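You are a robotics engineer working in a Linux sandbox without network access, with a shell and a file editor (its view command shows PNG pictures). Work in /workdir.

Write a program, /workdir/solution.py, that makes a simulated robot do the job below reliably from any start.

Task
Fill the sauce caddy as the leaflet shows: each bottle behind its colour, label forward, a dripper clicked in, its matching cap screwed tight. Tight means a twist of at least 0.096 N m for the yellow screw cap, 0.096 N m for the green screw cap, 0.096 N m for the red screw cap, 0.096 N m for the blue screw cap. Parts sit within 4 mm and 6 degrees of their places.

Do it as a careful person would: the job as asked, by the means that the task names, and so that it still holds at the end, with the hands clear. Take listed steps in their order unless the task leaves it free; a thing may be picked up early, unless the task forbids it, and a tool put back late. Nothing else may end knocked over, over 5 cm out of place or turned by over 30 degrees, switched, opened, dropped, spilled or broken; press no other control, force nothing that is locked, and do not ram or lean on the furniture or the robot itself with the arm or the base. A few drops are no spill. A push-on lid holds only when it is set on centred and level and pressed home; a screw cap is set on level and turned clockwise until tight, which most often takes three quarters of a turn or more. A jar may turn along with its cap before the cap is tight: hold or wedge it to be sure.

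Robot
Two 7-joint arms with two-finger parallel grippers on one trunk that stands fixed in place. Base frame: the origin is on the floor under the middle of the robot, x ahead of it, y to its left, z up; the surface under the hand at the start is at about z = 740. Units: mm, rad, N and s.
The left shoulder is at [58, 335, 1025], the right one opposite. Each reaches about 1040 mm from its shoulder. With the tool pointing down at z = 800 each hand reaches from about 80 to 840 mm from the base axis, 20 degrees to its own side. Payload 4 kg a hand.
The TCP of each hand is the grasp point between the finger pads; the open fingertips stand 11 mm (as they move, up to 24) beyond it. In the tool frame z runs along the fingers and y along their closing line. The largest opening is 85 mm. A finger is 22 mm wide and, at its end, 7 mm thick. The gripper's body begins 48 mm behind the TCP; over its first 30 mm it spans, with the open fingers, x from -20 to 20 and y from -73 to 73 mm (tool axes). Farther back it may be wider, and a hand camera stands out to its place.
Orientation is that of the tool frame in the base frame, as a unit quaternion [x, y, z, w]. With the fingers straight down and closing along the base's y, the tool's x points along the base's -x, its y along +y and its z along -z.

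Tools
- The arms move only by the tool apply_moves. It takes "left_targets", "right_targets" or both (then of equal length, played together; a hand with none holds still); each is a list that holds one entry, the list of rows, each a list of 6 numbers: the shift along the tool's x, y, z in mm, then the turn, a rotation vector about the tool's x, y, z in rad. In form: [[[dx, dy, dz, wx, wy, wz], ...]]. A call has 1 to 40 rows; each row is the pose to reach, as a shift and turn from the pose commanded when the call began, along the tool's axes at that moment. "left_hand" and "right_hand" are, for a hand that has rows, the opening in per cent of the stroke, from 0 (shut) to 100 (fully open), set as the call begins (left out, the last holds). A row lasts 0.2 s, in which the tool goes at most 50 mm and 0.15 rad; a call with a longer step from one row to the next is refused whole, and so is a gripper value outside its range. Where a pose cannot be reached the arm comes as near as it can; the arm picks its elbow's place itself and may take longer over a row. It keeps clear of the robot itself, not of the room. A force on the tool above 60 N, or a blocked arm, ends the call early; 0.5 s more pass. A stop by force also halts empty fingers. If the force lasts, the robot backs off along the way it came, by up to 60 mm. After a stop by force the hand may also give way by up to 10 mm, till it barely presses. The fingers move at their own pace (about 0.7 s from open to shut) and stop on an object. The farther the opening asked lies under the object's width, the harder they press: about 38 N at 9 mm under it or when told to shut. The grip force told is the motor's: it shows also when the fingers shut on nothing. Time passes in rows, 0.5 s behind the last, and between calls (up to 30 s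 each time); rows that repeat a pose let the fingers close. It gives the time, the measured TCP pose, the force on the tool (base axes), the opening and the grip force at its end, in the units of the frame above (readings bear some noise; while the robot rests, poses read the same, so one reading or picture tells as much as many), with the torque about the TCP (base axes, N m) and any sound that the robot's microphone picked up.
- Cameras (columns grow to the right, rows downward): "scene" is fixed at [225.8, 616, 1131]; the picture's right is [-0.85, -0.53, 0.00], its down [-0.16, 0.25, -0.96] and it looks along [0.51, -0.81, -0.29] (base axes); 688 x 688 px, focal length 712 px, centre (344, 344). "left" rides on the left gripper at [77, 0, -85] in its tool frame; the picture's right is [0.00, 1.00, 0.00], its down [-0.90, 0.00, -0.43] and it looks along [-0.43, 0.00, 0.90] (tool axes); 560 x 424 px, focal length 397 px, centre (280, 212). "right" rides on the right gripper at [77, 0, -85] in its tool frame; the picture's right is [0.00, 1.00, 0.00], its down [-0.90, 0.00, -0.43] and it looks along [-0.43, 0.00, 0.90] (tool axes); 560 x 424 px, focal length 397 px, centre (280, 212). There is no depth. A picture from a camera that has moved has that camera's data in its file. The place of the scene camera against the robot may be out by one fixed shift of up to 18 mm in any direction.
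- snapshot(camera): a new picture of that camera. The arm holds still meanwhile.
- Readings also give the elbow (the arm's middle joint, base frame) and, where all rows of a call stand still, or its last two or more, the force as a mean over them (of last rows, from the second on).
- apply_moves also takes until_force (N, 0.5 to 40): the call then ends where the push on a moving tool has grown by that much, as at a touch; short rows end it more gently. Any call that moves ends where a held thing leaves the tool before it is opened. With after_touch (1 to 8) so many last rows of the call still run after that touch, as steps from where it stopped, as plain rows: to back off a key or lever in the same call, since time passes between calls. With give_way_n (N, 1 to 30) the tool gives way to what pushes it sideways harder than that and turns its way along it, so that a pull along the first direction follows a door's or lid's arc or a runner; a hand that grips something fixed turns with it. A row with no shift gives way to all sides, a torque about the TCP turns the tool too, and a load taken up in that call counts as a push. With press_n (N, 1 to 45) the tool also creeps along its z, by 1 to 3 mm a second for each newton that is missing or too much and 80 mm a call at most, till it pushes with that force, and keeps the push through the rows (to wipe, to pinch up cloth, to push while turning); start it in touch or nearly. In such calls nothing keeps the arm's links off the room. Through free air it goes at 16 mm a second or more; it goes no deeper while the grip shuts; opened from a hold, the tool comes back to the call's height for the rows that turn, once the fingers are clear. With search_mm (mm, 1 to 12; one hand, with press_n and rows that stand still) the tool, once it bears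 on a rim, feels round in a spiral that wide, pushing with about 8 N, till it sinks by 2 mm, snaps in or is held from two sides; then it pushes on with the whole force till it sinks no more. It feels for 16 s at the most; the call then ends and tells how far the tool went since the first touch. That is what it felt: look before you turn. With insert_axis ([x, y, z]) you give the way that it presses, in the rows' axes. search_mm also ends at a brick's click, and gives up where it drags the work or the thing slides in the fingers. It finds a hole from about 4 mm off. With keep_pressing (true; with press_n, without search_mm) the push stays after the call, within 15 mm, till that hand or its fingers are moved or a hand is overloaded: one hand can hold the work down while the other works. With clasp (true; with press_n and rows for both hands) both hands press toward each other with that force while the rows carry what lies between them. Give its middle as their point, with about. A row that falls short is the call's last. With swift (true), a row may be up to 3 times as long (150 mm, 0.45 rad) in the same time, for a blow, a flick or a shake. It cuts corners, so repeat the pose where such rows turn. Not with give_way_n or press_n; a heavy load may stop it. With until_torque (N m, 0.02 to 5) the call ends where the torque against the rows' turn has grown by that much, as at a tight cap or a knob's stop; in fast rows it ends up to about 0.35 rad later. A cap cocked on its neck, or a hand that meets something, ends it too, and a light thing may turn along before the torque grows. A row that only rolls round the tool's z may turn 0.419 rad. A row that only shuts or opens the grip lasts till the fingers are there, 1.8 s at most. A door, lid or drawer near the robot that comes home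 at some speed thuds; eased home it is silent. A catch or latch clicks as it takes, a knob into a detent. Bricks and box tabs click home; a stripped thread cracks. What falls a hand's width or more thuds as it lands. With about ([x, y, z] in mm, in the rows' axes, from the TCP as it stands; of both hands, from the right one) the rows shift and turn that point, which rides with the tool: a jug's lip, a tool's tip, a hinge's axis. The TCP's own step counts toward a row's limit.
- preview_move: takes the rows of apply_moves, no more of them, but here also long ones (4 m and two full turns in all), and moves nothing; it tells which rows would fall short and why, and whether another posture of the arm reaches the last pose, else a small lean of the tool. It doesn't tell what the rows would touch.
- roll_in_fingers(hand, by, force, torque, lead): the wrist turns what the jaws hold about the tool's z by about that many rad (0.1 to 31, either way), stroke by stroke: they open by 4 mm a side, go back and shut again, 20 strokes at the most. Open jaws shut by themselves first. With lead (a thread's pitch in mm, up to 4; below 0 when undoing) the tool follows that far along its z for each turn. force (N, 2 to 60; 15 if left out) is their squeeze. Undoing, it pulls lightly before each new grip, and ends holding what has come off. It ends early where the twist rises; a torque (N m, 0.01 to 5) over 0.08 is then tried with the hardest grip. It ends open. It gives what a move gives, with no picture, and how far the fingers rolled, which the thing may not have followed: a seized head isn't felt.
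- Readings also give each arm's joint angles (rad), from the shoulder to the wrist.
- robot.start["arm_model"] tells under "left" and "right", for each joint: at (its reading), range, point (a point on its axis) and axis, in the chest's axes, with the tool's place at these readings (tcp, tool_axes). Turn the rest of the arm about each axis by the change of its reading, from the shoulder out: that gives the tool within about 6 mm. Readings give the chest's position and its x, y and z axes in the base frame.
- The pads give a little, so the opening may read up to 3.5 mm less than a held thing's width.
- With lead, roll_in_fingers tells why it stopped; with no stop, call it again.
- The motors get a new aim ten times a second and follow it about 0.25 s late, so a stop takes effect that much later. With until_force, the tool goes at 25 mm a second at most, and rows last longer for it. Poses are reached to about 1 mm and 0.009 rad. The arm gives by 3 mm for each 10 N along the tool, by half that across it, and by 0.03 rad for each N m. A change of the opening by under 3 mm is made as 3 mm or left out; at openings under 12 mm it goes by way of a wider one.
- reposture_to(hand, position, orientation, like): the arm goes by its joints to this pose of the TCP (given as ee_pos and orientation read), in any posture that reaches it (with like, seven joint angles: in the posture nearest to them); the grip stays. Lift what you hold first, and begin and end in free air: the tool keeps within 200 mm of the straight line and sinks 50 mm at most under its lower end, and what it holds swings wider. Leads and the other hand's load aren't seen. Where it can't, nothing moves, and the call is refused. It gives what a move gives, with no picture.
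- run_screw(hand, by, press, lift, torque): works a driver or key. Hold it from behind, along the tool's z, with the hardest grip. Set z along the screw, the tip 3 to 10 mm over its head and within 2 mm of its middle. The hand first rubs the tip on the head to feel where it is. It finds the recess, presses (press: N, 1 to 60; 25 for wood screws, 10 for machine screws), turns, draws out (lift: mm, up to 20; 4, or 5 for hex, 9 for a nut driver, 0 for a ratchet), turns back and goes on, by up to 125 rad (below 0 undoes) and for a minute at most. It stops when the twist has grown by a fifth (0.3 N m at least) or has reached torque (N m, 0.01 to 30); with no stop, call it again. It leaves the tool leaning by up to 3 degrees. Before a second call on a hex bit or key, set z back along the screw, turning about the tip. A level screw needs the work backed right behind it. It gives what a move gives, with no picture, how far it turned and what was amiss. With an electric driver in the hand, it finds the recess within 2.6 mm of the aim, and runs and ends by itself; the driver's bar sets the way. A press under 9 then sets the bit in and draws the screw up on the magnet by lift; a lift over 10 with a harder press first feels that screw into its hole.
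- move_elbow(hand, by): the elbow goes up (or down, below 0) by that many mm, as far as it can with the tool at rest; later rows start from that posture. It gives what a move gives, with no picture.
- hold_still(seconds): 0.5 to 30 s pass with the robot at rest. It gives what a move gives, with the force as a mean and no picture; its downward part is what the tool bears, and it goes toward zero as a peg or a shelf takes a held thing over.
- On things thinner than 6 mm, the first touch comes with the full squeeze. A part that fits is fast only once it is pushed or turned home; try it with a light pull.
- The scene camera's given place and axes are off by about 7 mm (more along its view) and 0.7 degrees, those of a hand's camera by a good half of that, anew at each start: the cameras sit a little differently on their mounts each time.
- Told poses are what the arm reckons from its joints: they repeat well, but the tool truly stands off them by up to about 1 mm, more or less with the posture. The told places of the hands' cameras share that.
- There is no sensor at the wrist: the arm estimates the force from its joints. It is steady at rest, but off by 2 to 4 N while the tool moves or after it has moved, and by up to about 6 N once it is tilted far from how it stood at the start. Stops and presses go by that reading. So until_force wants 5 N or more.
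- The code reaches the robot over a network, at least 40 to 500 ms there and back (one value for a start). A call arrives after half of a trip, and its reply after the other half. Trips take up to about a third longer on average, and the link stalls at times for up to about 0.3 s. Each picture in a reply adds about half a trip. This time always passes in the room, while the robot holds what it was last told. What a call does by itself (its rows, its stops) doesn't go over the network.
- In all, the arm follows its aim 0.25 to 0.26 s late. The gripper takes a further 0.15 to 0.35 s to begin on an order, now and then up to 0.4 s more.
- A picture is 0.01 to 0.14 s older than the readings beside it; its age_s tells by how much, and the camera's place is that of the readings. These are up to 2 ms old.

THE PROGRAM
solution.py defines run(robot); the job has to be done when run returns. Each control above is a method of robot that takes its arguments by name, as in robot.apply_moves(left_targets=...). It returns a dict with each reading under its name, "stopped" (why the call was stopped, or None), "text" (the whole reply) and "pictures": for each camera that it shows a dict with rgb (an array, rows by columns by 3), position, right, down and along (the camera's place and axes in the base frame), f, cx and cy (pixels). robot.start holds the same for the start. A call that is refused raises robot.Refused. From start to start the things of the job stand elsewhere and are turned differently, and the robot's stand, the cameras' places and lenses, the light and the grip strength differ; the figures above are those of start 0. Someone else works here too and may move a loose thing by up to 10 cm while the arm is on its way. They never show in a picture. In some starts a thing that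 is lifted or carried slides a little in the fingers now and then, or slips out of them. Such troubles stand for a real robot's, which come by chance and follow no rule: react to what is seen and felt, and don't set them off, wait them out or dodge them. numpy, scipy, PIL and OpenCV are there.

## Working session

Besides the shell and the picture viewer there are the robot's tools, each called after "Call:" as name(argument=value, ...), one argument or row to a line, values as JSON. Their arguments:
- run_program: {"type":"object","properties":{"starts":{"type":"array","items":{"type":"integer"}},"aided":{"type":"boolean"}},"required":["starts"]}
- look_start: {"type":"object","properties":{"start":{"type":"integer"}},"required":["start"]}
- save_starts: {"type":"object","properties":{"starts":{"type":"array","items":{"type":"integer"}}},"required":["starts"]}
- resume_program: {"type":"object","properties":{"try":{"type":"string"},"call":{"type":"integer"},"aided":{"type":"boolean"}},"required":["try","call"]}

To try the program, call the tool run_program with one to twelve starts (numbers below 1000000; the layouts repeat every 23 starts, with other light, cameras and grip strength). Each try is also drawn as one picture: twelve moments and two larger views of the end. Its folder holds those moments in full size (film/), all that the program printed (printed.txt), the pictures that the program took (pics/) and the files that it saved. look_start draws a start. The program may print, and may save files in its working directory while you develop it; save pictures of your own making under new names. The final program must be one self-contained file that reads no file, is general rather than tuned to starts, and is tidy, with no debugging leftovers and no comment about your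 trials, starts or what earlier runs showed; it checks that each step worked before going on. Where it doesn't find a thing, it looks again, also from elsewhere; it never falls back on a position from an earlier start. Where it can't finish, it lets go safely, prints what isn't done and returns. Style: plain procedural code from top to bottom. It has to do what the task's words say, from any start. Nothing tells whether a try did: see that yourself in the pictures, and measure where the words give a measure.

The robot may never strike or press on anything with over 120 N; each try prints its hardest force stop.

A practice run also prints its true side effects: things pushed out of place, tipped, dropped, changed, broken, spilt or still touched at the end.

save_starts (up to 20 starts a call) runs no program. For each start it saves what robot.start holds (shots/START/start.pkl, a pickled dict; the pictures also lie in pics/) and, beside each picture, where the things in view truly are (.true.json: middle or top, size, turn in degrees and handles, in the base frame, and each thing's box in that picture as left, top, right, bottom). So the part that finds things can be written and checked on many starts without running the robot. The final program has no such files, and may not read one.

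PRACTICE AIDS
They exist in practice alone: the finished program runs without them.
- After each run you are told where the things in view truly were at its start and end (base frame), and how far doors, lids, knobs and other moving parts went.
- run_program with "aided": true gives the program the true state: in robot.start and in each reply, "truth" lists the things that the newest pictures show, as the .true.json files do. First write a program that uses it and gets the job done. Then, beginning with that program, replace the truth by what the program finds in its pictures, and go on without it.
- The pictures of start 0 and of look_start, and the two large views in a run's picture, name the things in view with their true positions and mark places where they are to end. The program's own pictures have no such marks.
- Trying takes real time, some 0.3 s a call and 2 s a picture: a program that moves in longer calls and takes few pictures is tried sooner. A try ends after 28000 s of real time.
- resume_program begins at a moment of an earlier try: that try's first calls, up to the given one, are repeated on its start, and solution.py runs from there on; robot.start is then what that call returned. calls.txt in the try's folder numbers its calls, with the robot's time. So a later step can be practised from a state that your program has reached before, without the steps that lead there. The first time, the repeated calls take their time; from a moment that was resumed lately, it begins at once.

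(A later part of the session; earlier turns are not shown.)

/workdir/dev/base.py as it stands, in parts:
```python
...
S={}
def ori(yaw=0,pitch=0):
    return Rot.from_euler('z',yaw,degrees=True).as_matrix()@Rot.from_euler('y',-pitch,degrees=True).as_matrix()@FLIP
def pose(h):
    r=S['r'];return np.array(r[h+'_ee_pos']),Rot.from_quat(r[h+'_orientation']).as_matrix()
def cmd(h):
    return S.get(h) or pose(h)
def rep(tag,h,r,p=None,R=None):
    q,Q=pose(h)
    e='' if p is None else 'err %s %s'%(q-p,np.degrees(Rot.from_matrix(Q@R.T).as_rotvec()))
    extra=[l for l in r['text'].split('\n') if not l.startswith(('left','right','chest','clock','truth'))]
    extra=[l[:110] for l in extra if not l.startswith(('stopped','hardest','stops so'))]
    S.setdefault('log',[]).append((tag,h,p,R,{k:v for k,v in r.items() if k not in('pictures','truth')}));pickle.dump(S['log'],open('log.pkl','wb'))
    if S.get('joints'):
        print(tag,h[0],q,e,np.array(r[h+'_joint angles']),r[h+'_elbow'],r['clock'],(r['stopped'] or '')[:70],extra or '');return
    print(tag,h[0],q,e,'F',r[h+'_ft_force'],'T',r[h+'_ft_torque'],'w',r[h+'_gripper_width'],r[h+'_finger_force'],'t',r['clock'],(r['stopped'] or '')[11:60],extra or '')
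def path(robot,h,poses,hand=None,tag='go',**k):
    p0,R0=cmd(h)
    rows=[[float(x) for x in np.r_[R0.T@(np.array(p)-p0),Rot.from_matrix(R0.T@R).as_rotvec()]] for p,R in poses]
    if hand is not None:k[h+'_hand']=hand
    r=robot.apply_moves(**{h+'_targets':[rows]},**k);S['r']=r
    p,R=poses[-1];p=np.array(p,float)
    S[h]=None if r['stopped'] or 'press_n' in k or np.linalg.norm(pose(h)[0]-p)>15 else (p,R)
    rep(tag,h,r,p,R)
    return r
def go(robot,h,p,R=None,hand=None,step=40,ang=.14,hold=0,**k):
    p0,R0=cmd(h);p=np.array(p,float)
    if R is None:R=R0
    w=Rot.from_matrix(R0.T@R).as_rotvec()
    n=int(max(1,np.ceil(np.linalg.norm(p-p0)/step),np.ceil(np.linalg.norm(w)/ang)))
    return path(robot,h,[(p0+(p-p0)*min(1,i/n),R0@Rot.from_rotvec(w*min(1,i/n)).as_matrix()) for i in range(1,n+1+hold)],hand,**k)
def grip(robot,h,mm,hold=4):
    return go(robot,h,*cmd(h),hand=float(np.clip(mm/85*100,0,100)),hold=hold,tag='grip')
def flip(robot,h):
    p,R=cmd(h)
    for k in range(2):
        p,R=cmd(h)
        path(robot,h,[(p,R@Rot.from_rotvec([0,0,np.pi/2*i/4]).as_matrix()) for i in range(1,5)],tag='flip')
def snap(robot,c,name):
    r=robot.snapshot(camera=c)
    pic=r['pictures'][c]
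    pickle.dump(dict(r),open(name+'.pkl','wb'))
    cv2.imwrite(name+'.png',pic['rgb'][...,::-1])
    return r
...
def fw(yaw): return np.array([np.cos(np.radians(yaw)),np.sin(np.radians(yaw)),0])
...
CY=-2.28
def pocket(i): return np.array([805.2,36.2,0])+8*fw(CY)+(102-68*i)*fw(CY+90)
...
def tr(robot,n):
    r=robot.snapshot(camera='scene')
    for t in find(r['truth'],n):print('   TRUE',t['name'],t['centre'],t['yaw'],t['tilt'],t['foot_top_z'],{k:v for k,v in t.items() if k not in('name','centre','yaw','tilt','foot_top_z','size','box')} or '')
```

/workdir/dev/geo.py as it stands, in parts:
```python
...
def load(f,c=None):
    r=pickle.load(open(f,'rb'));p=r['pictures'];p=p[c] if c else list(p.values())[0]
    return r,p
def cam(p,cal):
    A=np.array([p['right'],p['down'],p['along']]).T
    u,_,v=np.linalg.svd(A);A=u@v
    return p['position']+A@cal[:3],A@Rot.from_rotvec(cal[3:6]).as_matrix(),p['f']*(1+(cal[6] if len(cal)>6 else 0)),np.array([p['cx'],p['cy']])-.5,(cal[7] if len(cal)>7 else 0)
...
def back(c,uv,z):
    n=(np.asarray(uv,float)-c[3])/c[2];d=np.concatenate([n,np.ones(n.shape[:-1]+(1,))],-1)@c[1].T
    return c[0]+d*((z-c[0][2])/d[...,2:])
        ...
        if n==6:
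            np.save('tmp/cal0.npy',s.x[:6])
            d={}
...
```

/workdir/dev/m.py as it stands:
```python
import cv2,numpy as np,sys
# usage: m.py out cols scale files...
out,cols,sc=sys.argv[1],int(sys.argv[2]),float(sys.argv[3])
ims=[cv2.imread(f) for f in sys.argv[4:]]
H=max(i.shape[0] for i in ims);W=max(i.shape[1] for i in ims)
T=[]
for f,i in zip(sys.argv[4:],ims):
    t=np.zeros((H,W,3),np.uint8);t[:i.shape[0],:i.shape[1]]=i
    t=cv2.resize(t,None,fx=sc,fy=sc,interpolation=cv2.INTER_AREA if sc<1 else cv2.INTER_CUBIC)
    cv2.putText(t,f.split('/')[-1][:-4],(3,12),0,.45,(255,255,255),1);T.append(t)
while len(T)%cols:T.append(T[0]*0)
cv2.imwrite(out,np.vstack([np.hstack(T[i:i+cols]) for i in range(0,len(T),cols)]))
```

```bash
cd /workdir; head -20 runs/007_start0/printed.txt | sed -E 's/err \[[^]]*\] \[[^]]*\]//' | cut -c1-200; cat > dev/kin.py <<'E'
import numpy as np,pickle
from scipy.spatial.transform import Rotation as Rot
np.set_printoptions(precision=2,suppress=True,linewidth=200)
st=pickle.load(open('/workdir/shots/0/start.pkl','rb'))
def fk(h,q,st=st):
    m=st['arm_model'][h];R=np.eye(3);t=np.array(st['chest position']);P=[];A=[]
    for a,p,d in zip(np.array(m['axis']),np.array(m['point']),np.array(q)-m['at']):
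        P.append(R@p+t);A.append(R@a);Q=Rot.from_rotvec(a/np.linalg.norm(a)*d).as_matrix()
        t=t+R@(p-Q@p);R=R@Q
    return R@m['tcp']+t,R@np.array(m['tool_axes']).T,np.array(P),np.array(A)
def jac(h,q):
    p,R,P,A=fk(h,q);return np.vstack([np.cross(A,p-P).T/1000,A.T])
def solve(h,q,p,R,n=4):
    q=np.array(q,float)
    for i in range(n):
        a,B,_,_=fk(h,q);e=np.r_[(p-a)/1000,Rot.from_matrix(R@B.T).as_rotvec()];J=jac(h,q)
        q=q+J.T@np.linalg.solve(J@J.T+1e-6*np.eye(6),e)
    return q
if __name__=='__main__':
    L=pickle.load(open('runs/007_start0/log.pkl','rb'))
    for a,b in zip(L[2:],L[3:]):
        if b[0]!='go':continue
        q=np.array(a[4]['right_joint angles']);p0,R0=a[2],a[3];w=Rot.from_matrix(R0.T@b[3]).as_rotvec()
        for t in np.linspace(0,1,40):q=solve('right',q,p0+(b[2]-p0)*t,R0@Rot.from_rotvec(w*t).as_matrix(),2)
        r=np.array(b[4]['right_joint angles']);n=np.linalg.svd(jac('right',r))[2][-1];n*=np.sign(n[2])
        print(r,'null dev %.2f'%((r-q)@n),n,'man %.3f'%np.sqrt(np.linalg.det(jac('right',r)@jac('right',r).T)),fk('right',r)[0]-b[4]['right_ee_pos'])
E
python3 dev/kin.py
```

```text
go l [ 419.4  300.  1150.5]  [-0.89  0.42 -1.5   1.38  0.43  1.72  2.6 ] [156.1, 465.9, 1411.8] 1.7  
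flip r [ 514.9 -171.8 1003.1]  [ 0.64  0.46  0.48  1.44 -0.22  1.3   1.42] [217.1, -220.9, 1400.1] 3.4  
flip r [ 515.7 -171.8 1003. ]  [ 1.07  0.83  1.51  1.45 -0.83  1.61  0.38] [220.9, -60.1, 1304.0] 5.2  
go r [ 639.7 -191.2  950.1]  [ 1.32  1.08  1.59  1.9  -1.39  0.7   0.42] [164.1, 30.1, 1217.0] 6.9  
go r [810.7  69.7 948.9]  [ 1.01  1.32  1.57  0.81 -1.23  0.97 -0.22] [285.9, 11.9, 1121.9] 9.2  
go r [ 660.7 -315.7  949.7]  [ 1.06  1.    1.54  1.97 -1.62  0.7   0.84] [245.0, -24.9, 1248.1] 12.8  
go r [810.3 -66.7 949.2]  [ 1.    1.21  1.45  1.22 -1.37  0.83  0.27] [283.9, -3.9, 1168.6] 14.9  
go r [ 755.5 -204.2  950.5]  [ 0.64  0.81  0.98  1.62 -1.63  0.82  1.5 ] [312.1, -153.0, 1311.9] 16.9  
go r [810.   -1.  950.9]  [ 1.01  1.19  1.35  1.06 -1.14  0.79  0.01] [278.0, -3.1, 1175.0] 19.9  
go r [810.   -0.8 950.7]  [ 1.01  1.19  1.35  1.06 -1.14  0.79  0.01] [278.0, -3.1, 1175.0] 22.2  
go r [810.   -0.8 950.7]  [ 1.01  1.19  1.35  1.06 -1.14  0.79  0.01] [278.0, -3.1, 1175.0] 24.6  
go r [810.   -0.8 950.7]  [ 1.01  1.19  1.35  1.06 -1.14  0.79  0.01] [278.0, -3.1, 1175.0] 27.0  
elbow r [809.8  -0.7 950.8]  [ 0.96  1.08  1.06  1.06 -0.8   0.65 -0.13] [282.1, -30.1, 1218.8] 28.6  
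elbow r [809.7  -0.6 950.8]  [ 0.74  0.93  0.45  1.04  0.09  0.54 -0.66] [314.0, -104.9, 1274.0] 31.3  
elbow r [809.8  -0.5 950.4]  [ 0.88  1.    0.81  1.05 -0.45  0.57 -0.32] [293.1, -58.9, 1247.1] 33.4  
go r [809.9  -0.5 950.6]  [ 0.88  1.    0.81  1.05 -0.45  0.57 -0.32] [293.1, -58.9, 1247.1] 35.7  
go r [810.1  -0.3 950. ]  [ 0.92  1.19  1.07  0.71 -0.4   0.97 -0.83] [306.1, -23.9, 1177.0] 36.9  
go r [810.2   1.  949.4]  [ 0.21  0.9  -0.22  1.09 -0.27  0.46  0.61] [381.0, -266.1, 1288.8] 39.8  
go r [810.1   0.1 949. ]  [ 0.9   1.17  0.97  0.7  -0.28  0.96 -0.88] [310.3, -32.0, 1185.0] 42.2  
go r [809.6   1.1 948.9]  [ 0.19  0.9  -0.27  1.09 -0.17  0.44  0.54] [383.9, -272.9, 1288.2] 44.5  
[ 1.32  1.08  1.59  1.9  -1.39  0.7   0.42] null dev -0.03 [ 0.01  0.46  0.5   0.   -0.39  0.61  0.14] man 0.047 [0.39 0.19 0.73]
[ 1.01  1.32  1.57  0.81 -1.23  0.97 -0.22] null dev 0.01 [ 0.01  0.23  0.64  0.   -0.67  0.29  0.11] man 0.075 [-0.14 -0.89 -0.06]
[ 1.06  1.    1.54  1.97 -1.62  0.7   0.84] null dev 0.01 [ 0.05  0.49  0.53  0.   -0.2   0.66 -0.08] man 0.040 [-0.05  0.69  0.25]
[ 1.    1.21  1.45  1.22 -1.37  0.83  0.27] null dev -0.01 [ 0.06  0.32  0.61  0.   -0.58  0.43  0.1 ] man 0.076 [-0.14  0.03  0.39]
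[ 0.64  0.81  0.98  1.62 -1.63  0.82  1.5 ] null dev -0.41 [ 0.31  0.29  0.69  0.01 -0.31  0.5  -0.05] man 0.059 [ 0.11  0.83 -0.03]
[ 1.01  1.19  1.35  1.06 -1.14  0.79  0.01] null dev -0.00 [ 0.08  0.26  0.59  0.   -0.65  0.33  0.2 ] man 0.076 [0.08 0.24 0.07]
[ 1.01  1.19  1.35  1.06 -1.14  0.79  0.01] null dev 0.00 [ 0.08  0.26  0.59  0.   -0.65  0.33  0.2 ] man 0.076 [-0.36  0.04 -0.17]
[ 1.01  1.19  1.35  1.06 -1.14  0.79  0.01] null dev -0.00 [ 0.08  0.26  0.59  0.   -0.65  0.33  0.2 ] man 0.076 [-0.36  0.04 -0.17]
[ 1.01  1.19  1.35  1.06 -1.14  0.79  0.01] null dev -0.00 [ 0.08  0.26  0.59  0.   -0.65  0.33  0.2 ] man 0.076 [-0.36  0.04 -0.17]
[ 0.88  1.    0.81  1.05 -0.45  0.57 -0.32] null dev -0.00 [ 0.17  0.13  0.49  0.01 -0.72  0.11  0.42] man 0.074 [ 0.17 -1.24 -0.1 ]
[ 0.92  1.19  1.07  0.71 -0.4   0.97 -0.83] null dev -0.01 [ 0.11  0.15  0.62  0.01 -0.71  0.1   0.27] man 0.073 [ 0.08 -1.28 -0.61]
[ 0.21  0.9  -0.22  1.09 -0.27  0.46  0.61] null dev -0.31 [ 0.2  -0.05  0.45  0.01 -0.72  0.06  0.47] man 0.069 [-0.13 -0.2  -0.34]
[ 0.9   1.17  0.97  0.7  -0.28  0.96 -0.88] null dev 0.03 [ 0.12  0.14  0.62  0.01 -0.71  0.07  0.28] man 0.072 [-0.3  -0.5  -0.04]
[ 0.19  0.9  -0.27  1.09 -0.17  0.44  0.54] null dev -0.20 [ 0.19 -0.06  0.44  0.01 -0.73  0.04  0.49] man 0.070 [-0.53 -0.98 -1.16]
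[ 0.88  1.14  0.88  0.71 -0.18  0.94 -0.92] null dev -0.01 [ 0.14  0.12  0.62  0.01 -0.71  0.05  0.29] man 0.072 [-0.22  0.98  0.05]
[ 0.19  0.9  -0.28  1.1  -0.17  0.43  0.54] null dev -0.01 [ 0.19 -0.06  0.43  0.01 -0.73  0.04  0.49] man 0.070 [-0.04 -0.17 -0.18]
[ 0.97  1.35  1.63  0.71 -1.01  1.12 -0.65] null dev -0.02 [ 0.    0.2   0.64  0.   -0.68  0.24  0.15] man 0.075 [-0.36  0.3   0.52]
[ 0.46  0.89  0.34  1.1  -0.99  0.61  1.03] null dev -0.99 [ 0.28  0.06  0.62  0.02 -0.63  0.25  0.28] man 0.066 [ 0.19 -1.38 -0.97]
[ 0.97  1.3   1.48  0.72 -0.86  1.06 -0.68] null dev 0.24 [ 0.03  0.2   0.63  0.   -0.69  0.21  0.19] man 0.075 [ 0.11 -0.12 -0.09]
[ 0.32  0.88  0.01  1.1  -0.6   0.49  0.82] null dev -1.09 [ 0.23 -0.01  0.51  0.01 -0.7   0.14  0.42] man 0.066 [-0.29  0.16  0.37]
[ 0.96  1.29  1.44  0.71 -0.81  1.06 -0.69] null dev 0.29 [ 0.04  0.19  0.63  0.   -0.69  0.19  0.2 ] man 0.074 [-0.18 -0.85 -0.99]
[ 0.3   0.88 -0.03  1.1  -0.55  0.48  0.78] null dev -1.03 [ 0.23 -0.02  0.5   0.01 -0.7   0.12  0.43] man 0.067 [-0.05 -0.88 -0.47]
[ 0.92  1.2   1.13  0.71 -0.47  0.98 -0.81] null dev 0.03 [ 0.1   0.16  0.62  0.01 -0.71  0.12  0.26] man 0.073 [ 0.4  -0.9   0.59]
[ 0.21  0.89 -0.23  1.1  -0.25  0.44  0.6 ] null dev -0.48 [ 0.2  -0.05  0.44  0.01 -0.73  0.05  0.49] man 0.069 [-0.27 -0.15 -0.08]
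[ 1.39  1.25  1.7   1.34 -0.26  1.52 -1.32] null dev -0.02 [-0.03  0.37  0.58 -0.   -0.52  0.14  0.48] man 0.100 [ 0.18 -0.16  0.68]
```

View /workdir/runs/007_start0/wall.png

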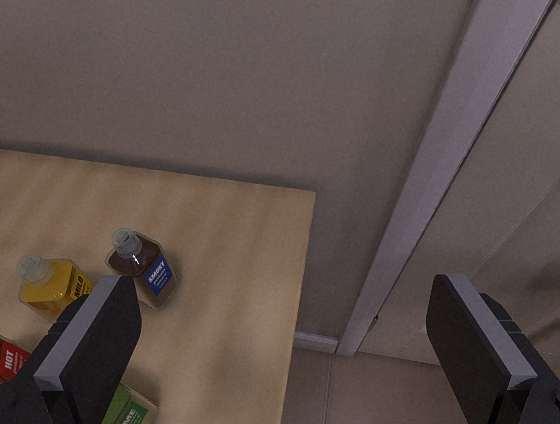

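```bash
cd /workdir; python3 - <<'E'
import sys;sys.path.insert(0,'dev')
from geo import *
r,p=load('runs/007_start0/wall.pkl');c=cam(p,np.load('tmp/cal0.npy'))
print('table edge',back(c,[[315,192],[0,150],[279,423]],742));print('skirting',back(c,[[295,347],[335,353],[356,352]],0))
s=open('dev/base.py').read()
a=s.index("    S[h]=None if");b=s.index("    rep(tag,h,r,p,R)\n    return r")
s=s[:a]+"""    q,Q=pose(h)
    if r['stopped'] and "row's line" in r['stopped'] and np.linalg.norm(p-p0)>.5:
        t=(q-p0)@(p-p0)/((p-p0)@(p-p0));S[h]=(p0+t*(p-p0),R)
    elif r['stopped'] or 'press_n' in k or (free and np.linalg.norm(q-p)>2): S[h]=(q,Q)
    else: S[h]=(p,R)
"""+s[b:]
s=s.replace("hand=None,tag='go',**k","hand=None,tag='go',free=True,**k")
s+='''
def swivel(h):
    p,R=pose(h);sg=1 if h=='right' else -1
    s=np.array([58,-335*sg,1025.]);w=p-309.5*R[:,2];a=(w-s)/np.linalg.norm(w-s)
    e=np.array(S['r'][h+'_elbow'])-s;e-=a*(e@a);up=Z-a*a[2];up/=np.linalg.norm(up)
    return np.degrees(np.arctan2(sg*e@np.cross(up,a),e@up)),np.linalg.norm(e)
def elbow(robot,h,want=55):
    a,rad=swivel(h)
    if 3<a<want-15:
        r=robot.move_elbow(hand=h,by=float(rad*(np.cos(np.radians(want))-np.cos(np.radians(a)))));S['r']=r
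        print('  elbow',round(a),'->',round(swivel(h)[0]),r[h+'_elbow'])
    elif a<=3: print('  ELBOW OUT',a)
def travel(robot,h,p,R,**k):
    p0,R0=cmd(h);w=Rot.from_matrix(R0.T@R).as_rotvec()
    n=int(max(1,np.ceil(np.linalg.norm(p-p0)/160),np.ceil(np.linalg.norm(w)/.5)))
    for i in range(1,n+1):
        r=go(robot,h,p0+(p-p0)*i/n,R0@Rot.from_rotvec(w*i/n).as_matrix(),**k);elbow(robot,h)
    return r
def settle(robot,h,p,above=(14,6,0),**k):
    for i,d in enumerate(above):
        e=pose(h)[0]-cmd(h)[0] if i else 0
        r=go(robot,h,p+d*Z-e,step=15 if i==0 else 6,hold=1,**k)
    print('   residual',pose(h)[0]-p)
    return r
'''
open('dev/base.py','w').write(s)
E
cat dev/base.py > solution.py; cat >> solution.py <<'E'
def run(robot):
    S['r']=robot.start
    h='right'
    go(robot,'left',[330,330,1200])
    flip(robot,h)
    for n,p,y,i,t in[('green',[643,-189.1,0],-16,1,45),('blue',[663.5,-316,0],-18,3,45),('red',[758.5,-201,0],24,2,45),('yellow',[731.5,-277,0],14,0,50)]:
        p=np.array(p)-7*fw(y)
        travel(robot,h,p+930*Z,ori(y,t),hand=56/.85)
        go(robot,h,p+817*Z,step=20,hold=1)
        grip(robot,h,0,5)
        go(robot,h,p+950*Z,step=25)
        q=pocket(i)-7*fw(CY)
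        travel(robot,h,q+950*Z,ori(CY,t))
        settle(robot,h,q+858*Z)
        snap(robot,h,n+'2')
        r=go(robot,h,cmd(h)[0]-36*Z,step=3,until_force=8)
        if r[h+'_ee_pos'][2]>835:
            r=go(robot,h,cmd(h)[0]*[1,1,0]+822*Z,step=3,until_force=8)
        snap(robot,h,n+'3')
        grip(robot,h,50)
        tr(robot,n+'-label')
        go(robot,h,cmd(h)[0]+110*Z,step=20)
    travel(robot,h,pocket(2)+905*Z,ori(10,42),hand=100)
    snap(robot,h,'necks');tr(robot,'caddy')
E
```

```text
table edge [[ 505.23 -479.3   742.  ]
 [ 953.59 -478.66  742.  ]
 [ 505.7  -208.07  742.  ]]
skirting [[ 511.43 -481.78    0.  ]
 [ 397.28 -484.48    0.  ]
 [ 338.87 -497.32    0.  ]]
```

Call:
run_program(
  starts=[0],
  aided=true,
)

```text
start 0: the program ran to its end; ended at 111 s after 75 calls; force stops 0; side effects: none; picture: runs/008_start0/film.png
truly, at the start (base frame, mm): sauce caddy middle [804.0, 36.0, 758.0], turned -92.0 degrees; yellow-label bottle middle [731.0, -277.0, 798.0], turned -76.0 degrees; green-label bottle middle [642.0, -189.0, 798.0], turned -106.0 degrees; red-label bottle middle [758.0, -201.0, 798.0], turned -66.0 degrees; blue-label bottle middle [663.0, -316.0, 798.0], turned -108.0 degrees; white dripper middle [640.0, 30.0, 760.0], turned 17.0 degrees; yellow screw cap middle [572.0, 40.0, 757.0], turned 6.0 degrees; white dripper middle [654.0, -16.0, 760.0], turned 17.0 degrees; green screw cap middle [564.0, -133.0, 757.0], turned 11.0 degrees; white dripper middle [668.0, -62.0, 760.0], turned 17.0 degrees; red screw cap middle [565.0, 122.0, 757.0], turned 18.0 degrees; white dripper middle [682.0, -108.0, 760.0], turned 17.0 degrees; blue screw cap middle [694.0, 126.0, 757.0], turned -4.0 degrees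; dripper stand middle [661.0, -39.0, 748.0], turned -73.0 degrees
truly, at the end (base frame, mm): sauce caddy middle [804.0, 36.0, 758.0], turned -92.0 degrees; yellow-label bottle middle [817.0, 138.0, 808.0], turned -92.0 degrees; green-label bottle middle [813.0, 71.0, 808.0], turned -92.0 degrees; red-label bottle middle [877.0, 1.0, 790.0], turned -90.0 degrees; blue-label bottle middle [808.0, -66.0, 808.0], turned -92.0 degrees; white dripper middle [640.0, 30.0, 760.0], turned 17.0 degrees; yellow screw cap middle [572.0, 40.0, 757.0], turned 6.0 degrees; white dripper middle [654.0, -16.0, 760.0], turned 17.0 degrees; green screw cap middle [564.0, -133.0, 757.0], turned 11.0 degrees; white dripper middle [668.0, -62.0, 760.0], turned 17.0 degrees; red screw cap middle [565.0, 122.0, 757.0], turned 18.0 degrees; white dripper middle [682.0, -108.0, 760.0], turned 17.0 degrees; blue screw cap middle [694.0, 126.0, 757.0], turned -4.0 degrees; dripper stand middle [661.0, -39.0, 748.0], turned -73.0 degrees; sauce caddy leaflet middle [1014.0, -88.0, 873.0], turned -90.0 degrees
117 [744.0, 835.0] 
go r [805.9   1.3 972.7] err [ 0.3 -0.7  0.6] [-0.06  0.11 -0.15] F [-0.3, 1.8, -1.9] T [-0.16, -0.06, -0.24] w 50.4 0.1 t 78.9  
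go r [ 765.  -137.5  951. ] err [-0.15  0.85 -0.05] [-0.14  0.17 -0.23] F [0.2, 1.1, -0.3] T [0.08, -0.02, -0.16] w 56.3 0.1 t 81.2  
  elbow 24 -> 55 [262.9, -38.9, 1252.0]
go r [ 723.9 -277.   930.5] err [-0.81  1.69  0.5 ] [-0.21 -0.21 -0.17] F [0.7, 0.0, -0.7] T [0.14, -0.06, -0.08] w 56.3 0.1 t 84.7  
go r [ 724.2 -278.4  818.1] err [-0.51  0.29  1.1 ] [-0.29 -0.07 -0.33] F [1.5, 0.9, 1.1] T [-0.04, 0.31, -0.18] w 56.3 0.1 t 87.4  
grip r [ 723.6 -278.7  817.2] err [-1.11 -0.01  0.2 ] [-0.22 -0.11  0.09] F [0.2, 1.4, 0.2] T [-0.07, 0.05, -0.34] w 42.0 37.8 t 89.7  
go r [ 723.8 -277.6  950.7] err [-0.91  1.09  0.7 ] [-0.17 -0.1  -0.01] F [-1.5, -1.1, -4.0] T [0.2, -0.31, -0.15] w 42.0 37.9 t 91.5  
go r [ 753.1 -138.8  950.7] err [-0.12  0.97  0.7 ] [-0.02 -0.2  -0.36] F [-0.6, 3.1, -2.1] T [-0.34, -0.04, -0.52] w 42.0 37.7 t 92.8  
go r [780.7   0.1 949.2] err [-1.04  0.94 -0.8 ] [-0.02  0.2   0.13] F [0.3, 0.4, -1.7] T [0.02, 0.18, -0.03] w 42.0 37.5 t 94.5  
go r [809.8 138.5 947.9] err [-0.46  0.42 -2.1 ] [-0.11  0.2   0.08] F [0.2, 0.7, -3.3] T [0.04, 0.02, -0.1] w 42.0 37.5 t 96.2  
go r [810.7 138.3 872.8] err [0.44 0.22 0.8 ] [-0.05  0.    0.1 ] F [-0.5, 0.2, -0.1] T [0.09, 0.26, -0.02] w 42.0 37.5 t 98.1  
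go r [810.2 138.4 864. ] err [0.39 0.54 0.8 ] [-0.05  0.    0.1 ] F [1.4, 1.9, -1.7] T [0.0, 0.27, -0.2] w 42.0 37.4 t 99.3  
go r [810.6 138.1 858.2] err [0.73 0.56 1.  ] [-0.1   0.   -0.05] F [0.0, 4.3, -1.7] T [-0.26, 0.21, -0.51] w 42.0 37.7 t 100.4  
   residual [0.34 0.02 0.2 ]
go r [809.6 137.2 827.5] err [-0.27 -0.34  6.3 ] [-0.   -0.15 -0.  ] F [-1.9, 1.5, 1.0] T [0.0, 0.29, -0.11] w 42.0 37.3 t 103.7 row 12 (right hand): the force on the tool change 
grip r [810.8 137.9 827.1] err [ 0.93  0.36 -0.4 ] [-0.   -0.15 -0.  ] F [-1.0, 0.9, 0.0] T [0.02, 0.01, -0.07] w 50.4 0.2 t 105.6  
   TRUE yellow-label bottle [817.0, 138.0, 808.0] -92.0 0 [750.0, 866.0] 
go r [810.6 137.3 937.3] err [ 0.73 -0.24 -0.2 ] [0. 0. 0.] F [-1.3, 1.4, 2.2] T [-0.02, 0.14, -0.19] w 50.4 0.0 t 107.6  
go r [810.9   3.6 906. ] err [-0.94  1.69  1.  ] [-0.19 -0.38 -0.13] F [-1.2, 3.4, -0.4] T [-0.29, -0.16, -0.42] w 85.1 0.0 t 109.1  
  elbow 40 -> 54 [298.9, -29.2, 1197.0]
   TRUE sauce caddy [804.0, 36.0, 758.0] -92.0 0 [740.0, 776.0] 
   TRUE sauce caddy leaflet [1014.0, -88.0, 873.0] -90.0 0 [740.0, 1005.0]
```

```bash
cd /workdir; sed -n 4,57p runs/008_start0/printed.txt | sed -E 's/ T \[[^]]*\]//' | cut -c1-190; cd runs/008_start0; python3 ../../dev/m.py /workdir/tmp/a.png 3 1 red2.png red3.png necks.png
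```

```text
go r [ 576.4 -180.6  966.6] err [ 0.61 -1.06  0.2 ] [ 0.1   0.13 -0.31] F [-3.5, 1.4, 1.4] w 56.3 0.0 t 6.6  
go r [ 636.9 -187.1  930.7] err [0.63 0.07 0.7 ] [-0.15  0.13 -0.12] F [-0.6, 1.3, 0.5] w 56.3 0.1 t 7.8  
go r [ 637.1 -188.1  817.5] err [ 0.83 -0.93  0.5 ] [-0.21  0.03 -0.01] F [-0.2, 1.1, 1.1] w 56.3 0.0 t 9.8  
grip r [ 636.9 -188.   817.8] err [ 0.63 -0.83  0.8 ] [-0.16  0.02 -0.12] F [0.0, 1.1, 2.2] w 42.0 36.5 t 12.2  
go r [ 636.7 -187.6  950.2] err [ 0.43 -0.43  0.2 ] [-0.16  0.02 -0.12] F [0.7, 1.4, -3.1] w 42.0 37.9 t 14.1  
go r [722.7 -58.8 949.6] err [ 0.79 -0.28 -0.4 ] [-0.11 -0.2  -0.22] F [-2.8, 2.5, -2.9] w 42.0 37.7 t 15.5  
go r [807.9  69.9 950. ] err [ 0.35 -0.23  0.  ] [-0.08 -0.28 -0.23] F [-0.6, 0.3, -3.3] w 42.0 37.1 t 17.0  
go r [807.9  70.2 871.6] err [ 0.35  0.07 -0.4 ] [-0.08 -0.28 -0.23] F [-1.4, 2.3, -0.6] w 42.0 37.4 t 19.0  
go r [807.4  69.8 864.4] err [ 0.2  -0.27  0.  ] [-0.19 -0.17 -0.28] F [-1.3, 1.1, -1.5] w 42.0 38.0 t 20.1  
go r [807.8  69.9 857.7] err [ 0.44 -0.5  -0.3 ] [-0.08 -0.28 -0.23] F [-0.6, 0.9, -0.2] w 42.0 37.8 t 21.3  
   residual [ 0.25 -0.23 -0.3 ]
go r [807.5  69.7 828.2] err [ 0.14 -0.7   6.2 ] [-0.23 -0.28 -0.17] F [-0.1, 1.5, 6.6] w 42.0 37.7 t 24.4  
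grip r [807.5  69.6 828.2] err [ 0.  -0.1  0. ] [ 0.11 -0.    0.04] F [1.1, 2.7, 1.8] w 50.4 0.0 t 27.3  
   TRUE green-label bottle [813.0, 71.0, 808.0] -92.0 0 [750.0, 866.0] 
go r [808.   69.3 933. ] err [ 0.5 -0.4 -5.2] [0.11 0.1  0.04] F [1.2, 2.8, -1.4] w 50.4 0.0 t 29.3  
go r [756.9 -57.2 930.8] err [-0.71  1.21 -1.2 ] [0.41 0.19 0.54] F [-0.9, 2.4, -0.7] w 56.3 0.1 t 30.6  
go r [ 707.2 -186.   930. ] err [-0.03  0.12 -1.  ] [ 0.26 -0.16  0.23] F [0.6, 2.7, 0.0] w 56.3 0.0 t 32.0  
go r [ 657.  -314.   929.1] err [ 0.16 -0.16 -0.9 ] [ 0.32 -0.14  0.34] F [-1.2, 1.2, -1.1] w 56.3 0.1 t 33.4  
go r [ 657.2 -314.2  815.6] err [ 0.36 -0.36 -1.4 ] [ 0.22 -0.12  0.3 ] F [0.7, 2.8, 2.3] w 56.3 0.2 t 35.4  
grip r [ 657.5 -313.4  816.1] err [ 0.66  0.44 -0.9 ] [ 0.37 -0.15  0.24] F [-0.6, 2.8, 1.3] w 42.0 37.4 t 37.7  
go r [ 657.8 -314.1  948.9] err [ 0.96 -0.26 -1.1 ] [ 0.18 -0.01  0.14] F [-3.7, 1.3, -2.7] w 42.0 37.5 t 39.6  
go r [ 730.1 -189.9  948. ] err [ 0.61 -0.1  -2.  ] [ 0.21 -0.01  0.04] F [-1.3, 0.2, -1.3] w 42.0 37.2 t 41.0  
go r [801.8 -65.9 950.5] err [-0.34 -0.14  0.5 ] [-0.06 -0.03  0.02] F [-0.4, 2.7, -2.0] w 42.0 37.4 t 43.1  
go r [801.6 -66.1 873.2] err [-0.54 -0.34  1.2 ] [-0.06 -0.03  0.02] F [-1.4, 2.9, 0.0] w 42.0 37.8 t 45.1  
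go r [802.6 -66.1 863.9] err [-0.08 -0.68  1.1 ] [-0.06 -0.03  0.02] F [-1.3, 3.0, 0.6] w 42.0 37.7 t 46.4  
go r [802.1 -65.1 858.3] err [-0.12 -0.02  1.4 ] [-0.06 -0.03  0.02] F [-1.0, 0.6, -2.5] w 42.0 37.7 t 47.4  
   residual [-0.04  0.66  0.3 ]
go r [802.4 -65.5 826.4] err [ 0.18 -0.42  5.5 ] [-0.01 -0.03 -0.08] F [-0.2, 3.5, 1.5] w 42.0 37.7 t 50.8 row 12 (right hand): the force on the tool change 
grip r [802.  -64.9 825.5] err [-0.22  0.18 -0.9 ] [-0.06  0.08  0.02] F [0.3, 1.1, 1.9] w 50.4 0.1 t 53.4  
   TRUE blue-label bottle [808.0, -65.0, 808.0] -92.0 0 [750.0, 866.0] 
go r [802.2 -65.  935.2] err [-0.02  0.08 -1.2 ] [-0.06 -0.03  0.02] F [1.8, 0.0, -0.3] w 50.4 0.0 t 55.3  
go r [ 752.3 -203.5  930.1] err [0.19 0.35 0.1 ] [-0.25 -0.01  0.13] F [1.4, 1.9, 1.1] w 56.3 0.2 t 57.5  
  elbow 33 -> 56 [329.1, -93.9, 1246.9]
go r [ 755.6 -202.4  828.3] err [ 3.49  1.45 11.3 ] [-1.76 -0.42  0.63] F [3.3, 1.7, 16.6] w 56.8 1.6 t 61.1  
grip r [ 756.4 -203.9  828.8] err [ 0.8 -1.5  0.5] [-0.17 -0.11 -0.47] F [5.4, 1.7, 15.0] w 42.8 37.8 t 63.4  
go r [ 749.7 -208.3  937.7] err [ -2.41  -4.45 -12.3 ] [ 1.42  0.5  -0.64] F [1.2, 1.5, -2.7] w 42.3 37.0 t 65.0  
go r [ 777.  -103.7  945.1] err [-0.27 -0.64  1.25] [ 0.03  0.15 -0.09] F [0.0, 2.3, -1.8] w 42.3 37.4 t 66.2  
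go r [804.6   2.1 951. ] err [-0.25 -0.09  1.  ] [ 0.2  -0.03  0.01] F [0.8, 0.5, -3.6] w 42.0 35.9 t 67.8  
go r [804.2   2.1 873.4] err [-0.65 -0.09  1.4 ] [0.26 0.07 0.16] F [0.7, 2.7, -3.0] w 42.0 36.2 t 69.7  
go r [804.7   2.  863.6] err [-0.79 -0.27  1.  ] [0.16 0.07 0.11] F [-1.2, 1.1, -1.1] w 42.0 35.8 t 70.9  
go r [805.6   2.  863.2] err [-0.04 -0.46  6.2 ] [ 0.37 -0.04  0.2 ] F [-1.0, -0.1, 5.4] w 42.0 36.1 t 71.8  
   residual [ 0.75 -0.19  5.2 ]
go r [806.    1.8 862.1] err [ 0.4 -0.2 34.9] [-0.06  0.11 -0.15] F [-1.9, 2.1, -0.3] w 42.0 36.2 t 73.5 row 5 (right hand): the force on the tool changed 
go r [806.    1.8 862.1] err [ 0.4 -0.2 40.1] [-0.1   0.11 -0.04] F [-1.1, 2.7, -0.6] w 42.0 36.2 t 75.0 row 4 (right hand): the force on the tool changed 
grip r [805.3   2.7 861.9] err [-0.3  0.7 -0.2] [-0.1   0.11 -0.04] F [-0.2, 2.1, -0.1] w 50.4 0.1 t 77.1  
   TRUE red-label bottle [877.0, 1.0, 790.0] -90.0 117 [744.0, 835.0] 
go r [805.9   1.3 972.7] err [ 0.3 -0.7  0.6] [-0.06  0.11 -0.15] F [-0.3, 1.8, -1.9] w 50.4 0.1 t 78.9  
go r [ 765.  -137.5  951. ] err [-0.15  0.85 -0.05] [-0.14  0.17 -0.23] F [0.2, 1.1, -0.3] w 56.3 0.1 t 81.2  
  elbow 24 -> 55 [262.9, -38.9, 1252.0]
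go r [ 723.9 -277.   930.5] err [-0.81  1.69  0.5 ] [-0.21 -0.21 -0.17] F [0.7, 0.0, -0.7] w 56.3 0.1 t 84.7  
go r [ 724.2 -278.4  818.1] err [-0.51  0.29  1.1 ] [-0.29 -0.07 -0.33] F [1.5, 0.9, 1.1] w 56.3 0.1 t 87.4  
grip r [ 723.6 -278.7  817.2] err [-1.11 -0.01  0.2 ] [-0.22 -0.11  0.09] F [0.2, 1.4, 0.2] w 42.0 37.8 t 89.7  
go r [ 723.8 -277.6  950.7] err [-0.91  1.09  0.7 ] [-0.17 -0.1  -0.01] F [-1.5, -1.1, -4.0] w 42.0 37.9 t 91.5  
go r [ 753.1 -138.8  950.7] err [-0.12  0.97  0.7 ] [-0.02 -0.2  -0.36] F [-0.6, 3.1, -2.1] w 42.0 37.7 t 92.8  
```

View /workdir/tmp/a.png

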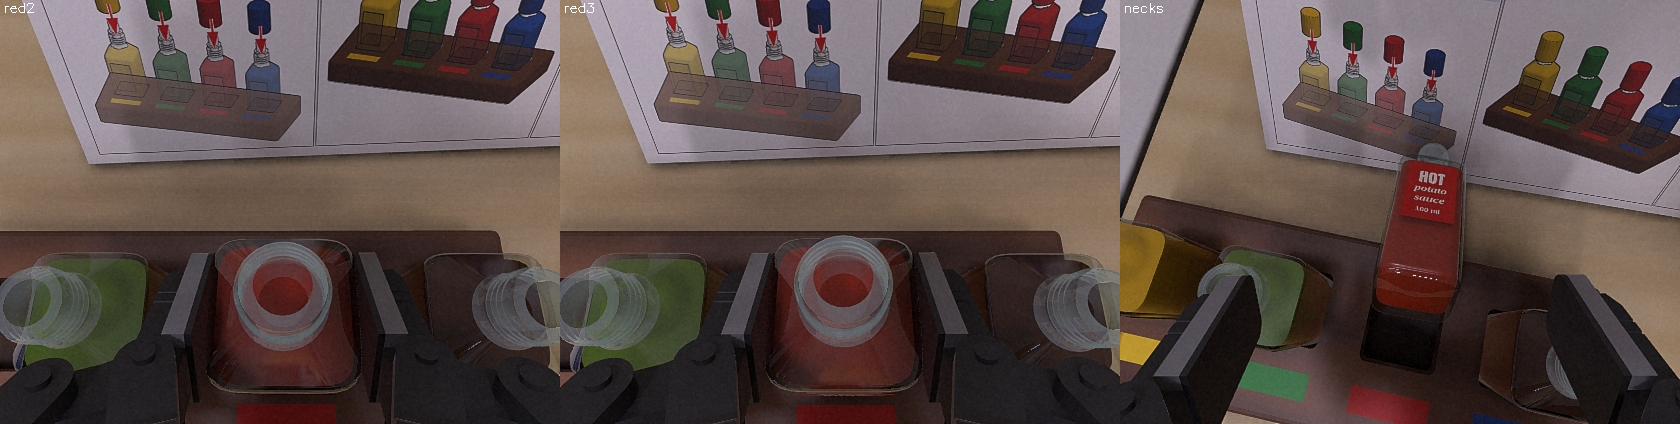

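```bash
cd /workdir; tail -8 runs/008_start0/calls.txt; cat dev/base.py > solution.py; cat >> solution.py <<'E'
def run(robot):
    S['r']=robot.hold_still(seconds=.5)
    h='right';t=42
    D=[[641.4,30.1,0],[655.2,-15.9,0],[668.9,-61.9,0]]
    for k,(d,i,y) in enumerate([(D[1],1,20),(D[2],3,15),(D[0],0,30)]):
        p=np.array(d)-8*fw(17)
        go(robot,h,cmd(h)[0]*[1,1,0]+950*Z)
        travel(robot,h,p+900*Z,ori(17,t),hand=24/.85)
        settle(robot,h,p+784.5*Z,above=(12,0))
        snap(robot,h,'d%d_0'%k)
        grip(robot,h,0,5)
        go(robot,h,p+810*Z,step=8)
        snap(robot,h,'d%d_1'%k)
        go(robot,h,p+950*Z)
        q=pocket(i)-8*fw(y)
        travel(robot,h,q+950*Z,ori(y,t))
        go(robot,h,q+920*Z-25*fw(y));snap(robot,h,'d%d_2'%k)
        settle(robot,h,q+906*Z,above=(12,5,0))
        snap(robot,h,'d%d_3'%k)
        if k==0:
            for j in range(9):
                go(robot,h,cmd(h)[0]-2.5*Z,hold=2,free=False)
                if S['r'][h+'_ft_force'][2]>35:break
        else:
            go(robot,h,cmd(h)[0]-20*Z,step=2,until_force=8,free=False)
            go(robot,h,cmd(h)[0]-20*Z,step=2,until_force=30,free=False)
        snap(robot,h,'d%d_4'%k);tr(robot,'white')
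        go(robot,h,cmd(h)[0]*[1,1,0]+895*Z,free=False)
        grip(robot,h,24)
        go(robot,h,cmd(h)[0]+30*Z,step=10)
        snap(robot,h,'d%d_5'%k);tr(robot,'caddy')
E
```

```text
68 103.8 s snapshot
69 105.6 s apply_moves
70 105.7 s snapshot
71 107.6 s apply_moves
72 109.1 s apply_moves
73 110.6 s move_elbow
74 110.6 s snapshot
75 110.7 s snapshot
```

Call:
resume_program(
  try="runs/008_start0",
  call=73,
  aided=true,
)

```text
start 0: the program ran to its end; ended at 205 s after 89 calls; force stops 0; side effects: none; picture: runs/009_start0/film.png
truly, at the start (base frame, mm): sauce caddy middle [804.0, 36.0, 758.0], turned -92.0 degrees; yellow-label bottle middle [731.0, -277.0, 798.0], turned -76.0 degrees; green-label bottle middle [642.0, -189.0, 798.0], turned -106.0 degrees; red-label bottle middle [758.0, -201.0, 798.0], turned -66.0 degrees; blue-label bottle middle [663.0, -316.0, 798.0], turned -108.0 degrees; white dripper middle [640.0, 30.0, 760.0], turned 17.0 degrees; yellow screw cap middle [572.0, 40.0, 757.0], turned 6.0 degrees; white dripper middle [654.0, -16.0, 760.0], turned 17.0 degrees; green screw cap middle [564.0, -133.0, 757.0], turned 11.0 degrees; white dripper middle [668.0, -62.0, 760.0], turned 17.0 degrees; red screw cap middle [565.0, 122.0, 757.0], turned 18.0 degrees; white dripper middle [682.0, -108.0, 760.0], turned 17.0 degrees; blue screw cap middle [694.0, 126.0, 757.0], turned -4.0 degrees; dripper stand middle [661.0, -39.0, 748.0], turned -73.0 degrees
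truly, at the end (base frame, mm): sauce caddy middle [804.0, 37.0, 758.0], turned -92.0 degrees; yellow-label bottle middle [817.0, 138.0, 808.0], turned -92.0 degrees; green-label bottle middle [813.0, 71.0, 808.0], turned -92.0 degrees; red-label bottle middle [877.0, 1.0, 790.0], turned -90.0 degrees; blue-label bottle middle [808.0, -66.0, 808.0], turned -93.0 degrees; white dripper middle [816.0, 138.0, 871.0], turned 34.0 degrees; yellow screw cap middle [572.0, 40.0, 757.0], turned 6.0 degrees; white dripper middle [813.0, 71.0, 871.0], turned 20.0 degrees; green screw cap middle [564.0, -133.0, 757.0], turned 11.0 degrees; white dripper middle [808.0, -66.0, 870.0], turned 14.0 degrees; red screw cap middle [565.0, 122.0, 757.0], turned 18.0 degrees; white dripper middle [682.0, -107.0, 760.0], turned 17.0 degrees; blue screw cap middle [694.0, 126.0, 757.0], turned -4.0 degrees; dripper stand middle [661.0, -38.0, 748.0], turned -73.0 degrees; sauce caddy leaflet middle [1014.0, -88.0, 873.0], turned -90.0 degrees; blue napkin middle [745.0, 530.0, 740.0], its own corners [[561.0, 719.0, 741.0], [559.0, 356.0, 741.0], [920.0, 347.0, 741.0], [922.0, 711.0, 741.0]], 100% lying open
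] w 24.1 0.0 t 182.2  
go r [634.   27.4 784.3] err [-0.5   0.38  0.1 ] [0.19 0.21 0.08] F [0.1, 1.5, 1.9] T [-0.08, 0.1, -0.16] w 24.1 0.1 t 183.5  
   residual [ 0.25 -0.36 -0.2 ]
grip r [634.   27.4 784.5] err [-0.5   0.38  0.3 ] [0.19 0.21 0.08] F [0.1, 1.3, 2.5] T [-0.08, 0.1, -0.14] w 13.7 38.0 t 186.0  
go r [634.1  27.5 810.3] err [ 0.35 -0.26  0.3 ] [0.19 0.21 0.08] F [2.0, -0.9, -1.4] T [0.3, 0.05, 0.06] w 13.7 37.8 t 187.4  
go r [633.6  27.7 950.8] err [-0.15 -0.06  0.8 ] [0.19 0.21 0.08] F [0.7, 1.3, -1.3] T [-0.14, -0.03, -0.16] w 13.7 37.6 t 189.0  
go r [722.3  80.6 950.1] err [ 0.26 -0.18  0.1 ] [ 0.01 -0.12 -0.27] F [-1.3, -1.4, 1.1] T [0.16, -0.15, -0.07] w 13.7 37.6 t 190.3  
go r [810.8 133.5 949.7] err [ 0.48 -0.3  -0.3 ] [0.29 0.21 0.17] F [-3.7, 0.4, -0.6] T [0.04, -0.49, -0.32] w 13.7 37.6 t 191.5  
go r [788.1 121.4 920.1] err [-0.57  0.1   0.1 ] [0.22 0.2  0.03] F [0.2, 1.3, 0.8] T [-0.2, 0.06, -0.11] w 13.7 37.3 t 192.4  
go r [809.8 133.5 917.6] err [-0.52 -0.3  -0.4 ] [0.39 0.24 0.21] F [0.7, 0.9, -0.4] T [-0.07, -0.1, -0.03] w 13.7 37.2 t 193.7  
go r [810.3 134.1 911.2] err [-0.55 -0.   -0.2 ] [0.33 0.23 0.07] F [0.9, 0.6, 0.7] T [-0.06, 0.02, 0.0] w 13.7 37.5 t 194.9  
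go r [810.5 134.2 906.2] err [-0.37  0.4   0.  ] [0.29 0.21 0.17] F [-0.6, 0.3, 1.4] T [-0.02, -0.01, -0.09] w 13.7 37.8 t 195.8  
   residual [0.18 0.4  0.2 ]
go r [811.4 133.7 896.4] err [ 0.53 -0.1  10.2 ] [ 0.38 -0.13  0.17] F [0.4, 0.8, 1.3] T [-0.09, 0.0, -0.1] w 13.7 37.3 t 198.6 row 10 (right hand): the force on the tool change 
go r [812.  133.8 895.8] err [ 1.13 -0.   19.4 ] [ 0.61 -0.82  0.06] F [-3.1, -2.7, 17.5] T [-0.01, -0.13, -0.19] w 13.7 37.9 t 201.1  
   TRUE white dripper [818.0, 139.0, 871.0] 30.0 1 [859.0, 883.0] 
   TRUE white dripper [813.0, 71.0, 871.0] 20.0 0 [859.0, 883.0] 
   TRUE white dripper [808.0, -66.0, 870.0] 14.0 0 [858.0, 882.0] 
   TRUE white dripper [682.0, -107.0, 760.0] 17.0 0 [748.0, 772.0] 
go r [810.8 134.1 896.1] err [-0.07  0.3   1.1 ] [ 0.19 -0.08 -0.  ] F [0.1, -0.9, 3.1] T [0.04, -0.03, -0.09] w 13.7 37.8 t 202.1  
grip r [810.7 133.9 894.6] err [-0.17  0.1  -0.4 ] [ 0.25 -0.06  0.14] F [-0.2, -0.6, 0.6] T [0.03, -0.1, -0.11] w 24.1 0.0 t 204.1  
go r [810.8 133.5 924.2] err [-0.07 -0.3  -0.8 ] [0.11 0.06 0.08] F [1.1, 1.6, 0.4] T [-0.25, 0.05, -0.25] w 24.1 0.0 t 205.2  
   TRUE sauce caddy [804.0, 37.0, 758.0] -92.0 0 [740.0, 776.0] 
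   TRUE sauce caddy leaflet [1014.0, -88.0, 873.0] -90.0 0 [740.0, 1005.0]
```

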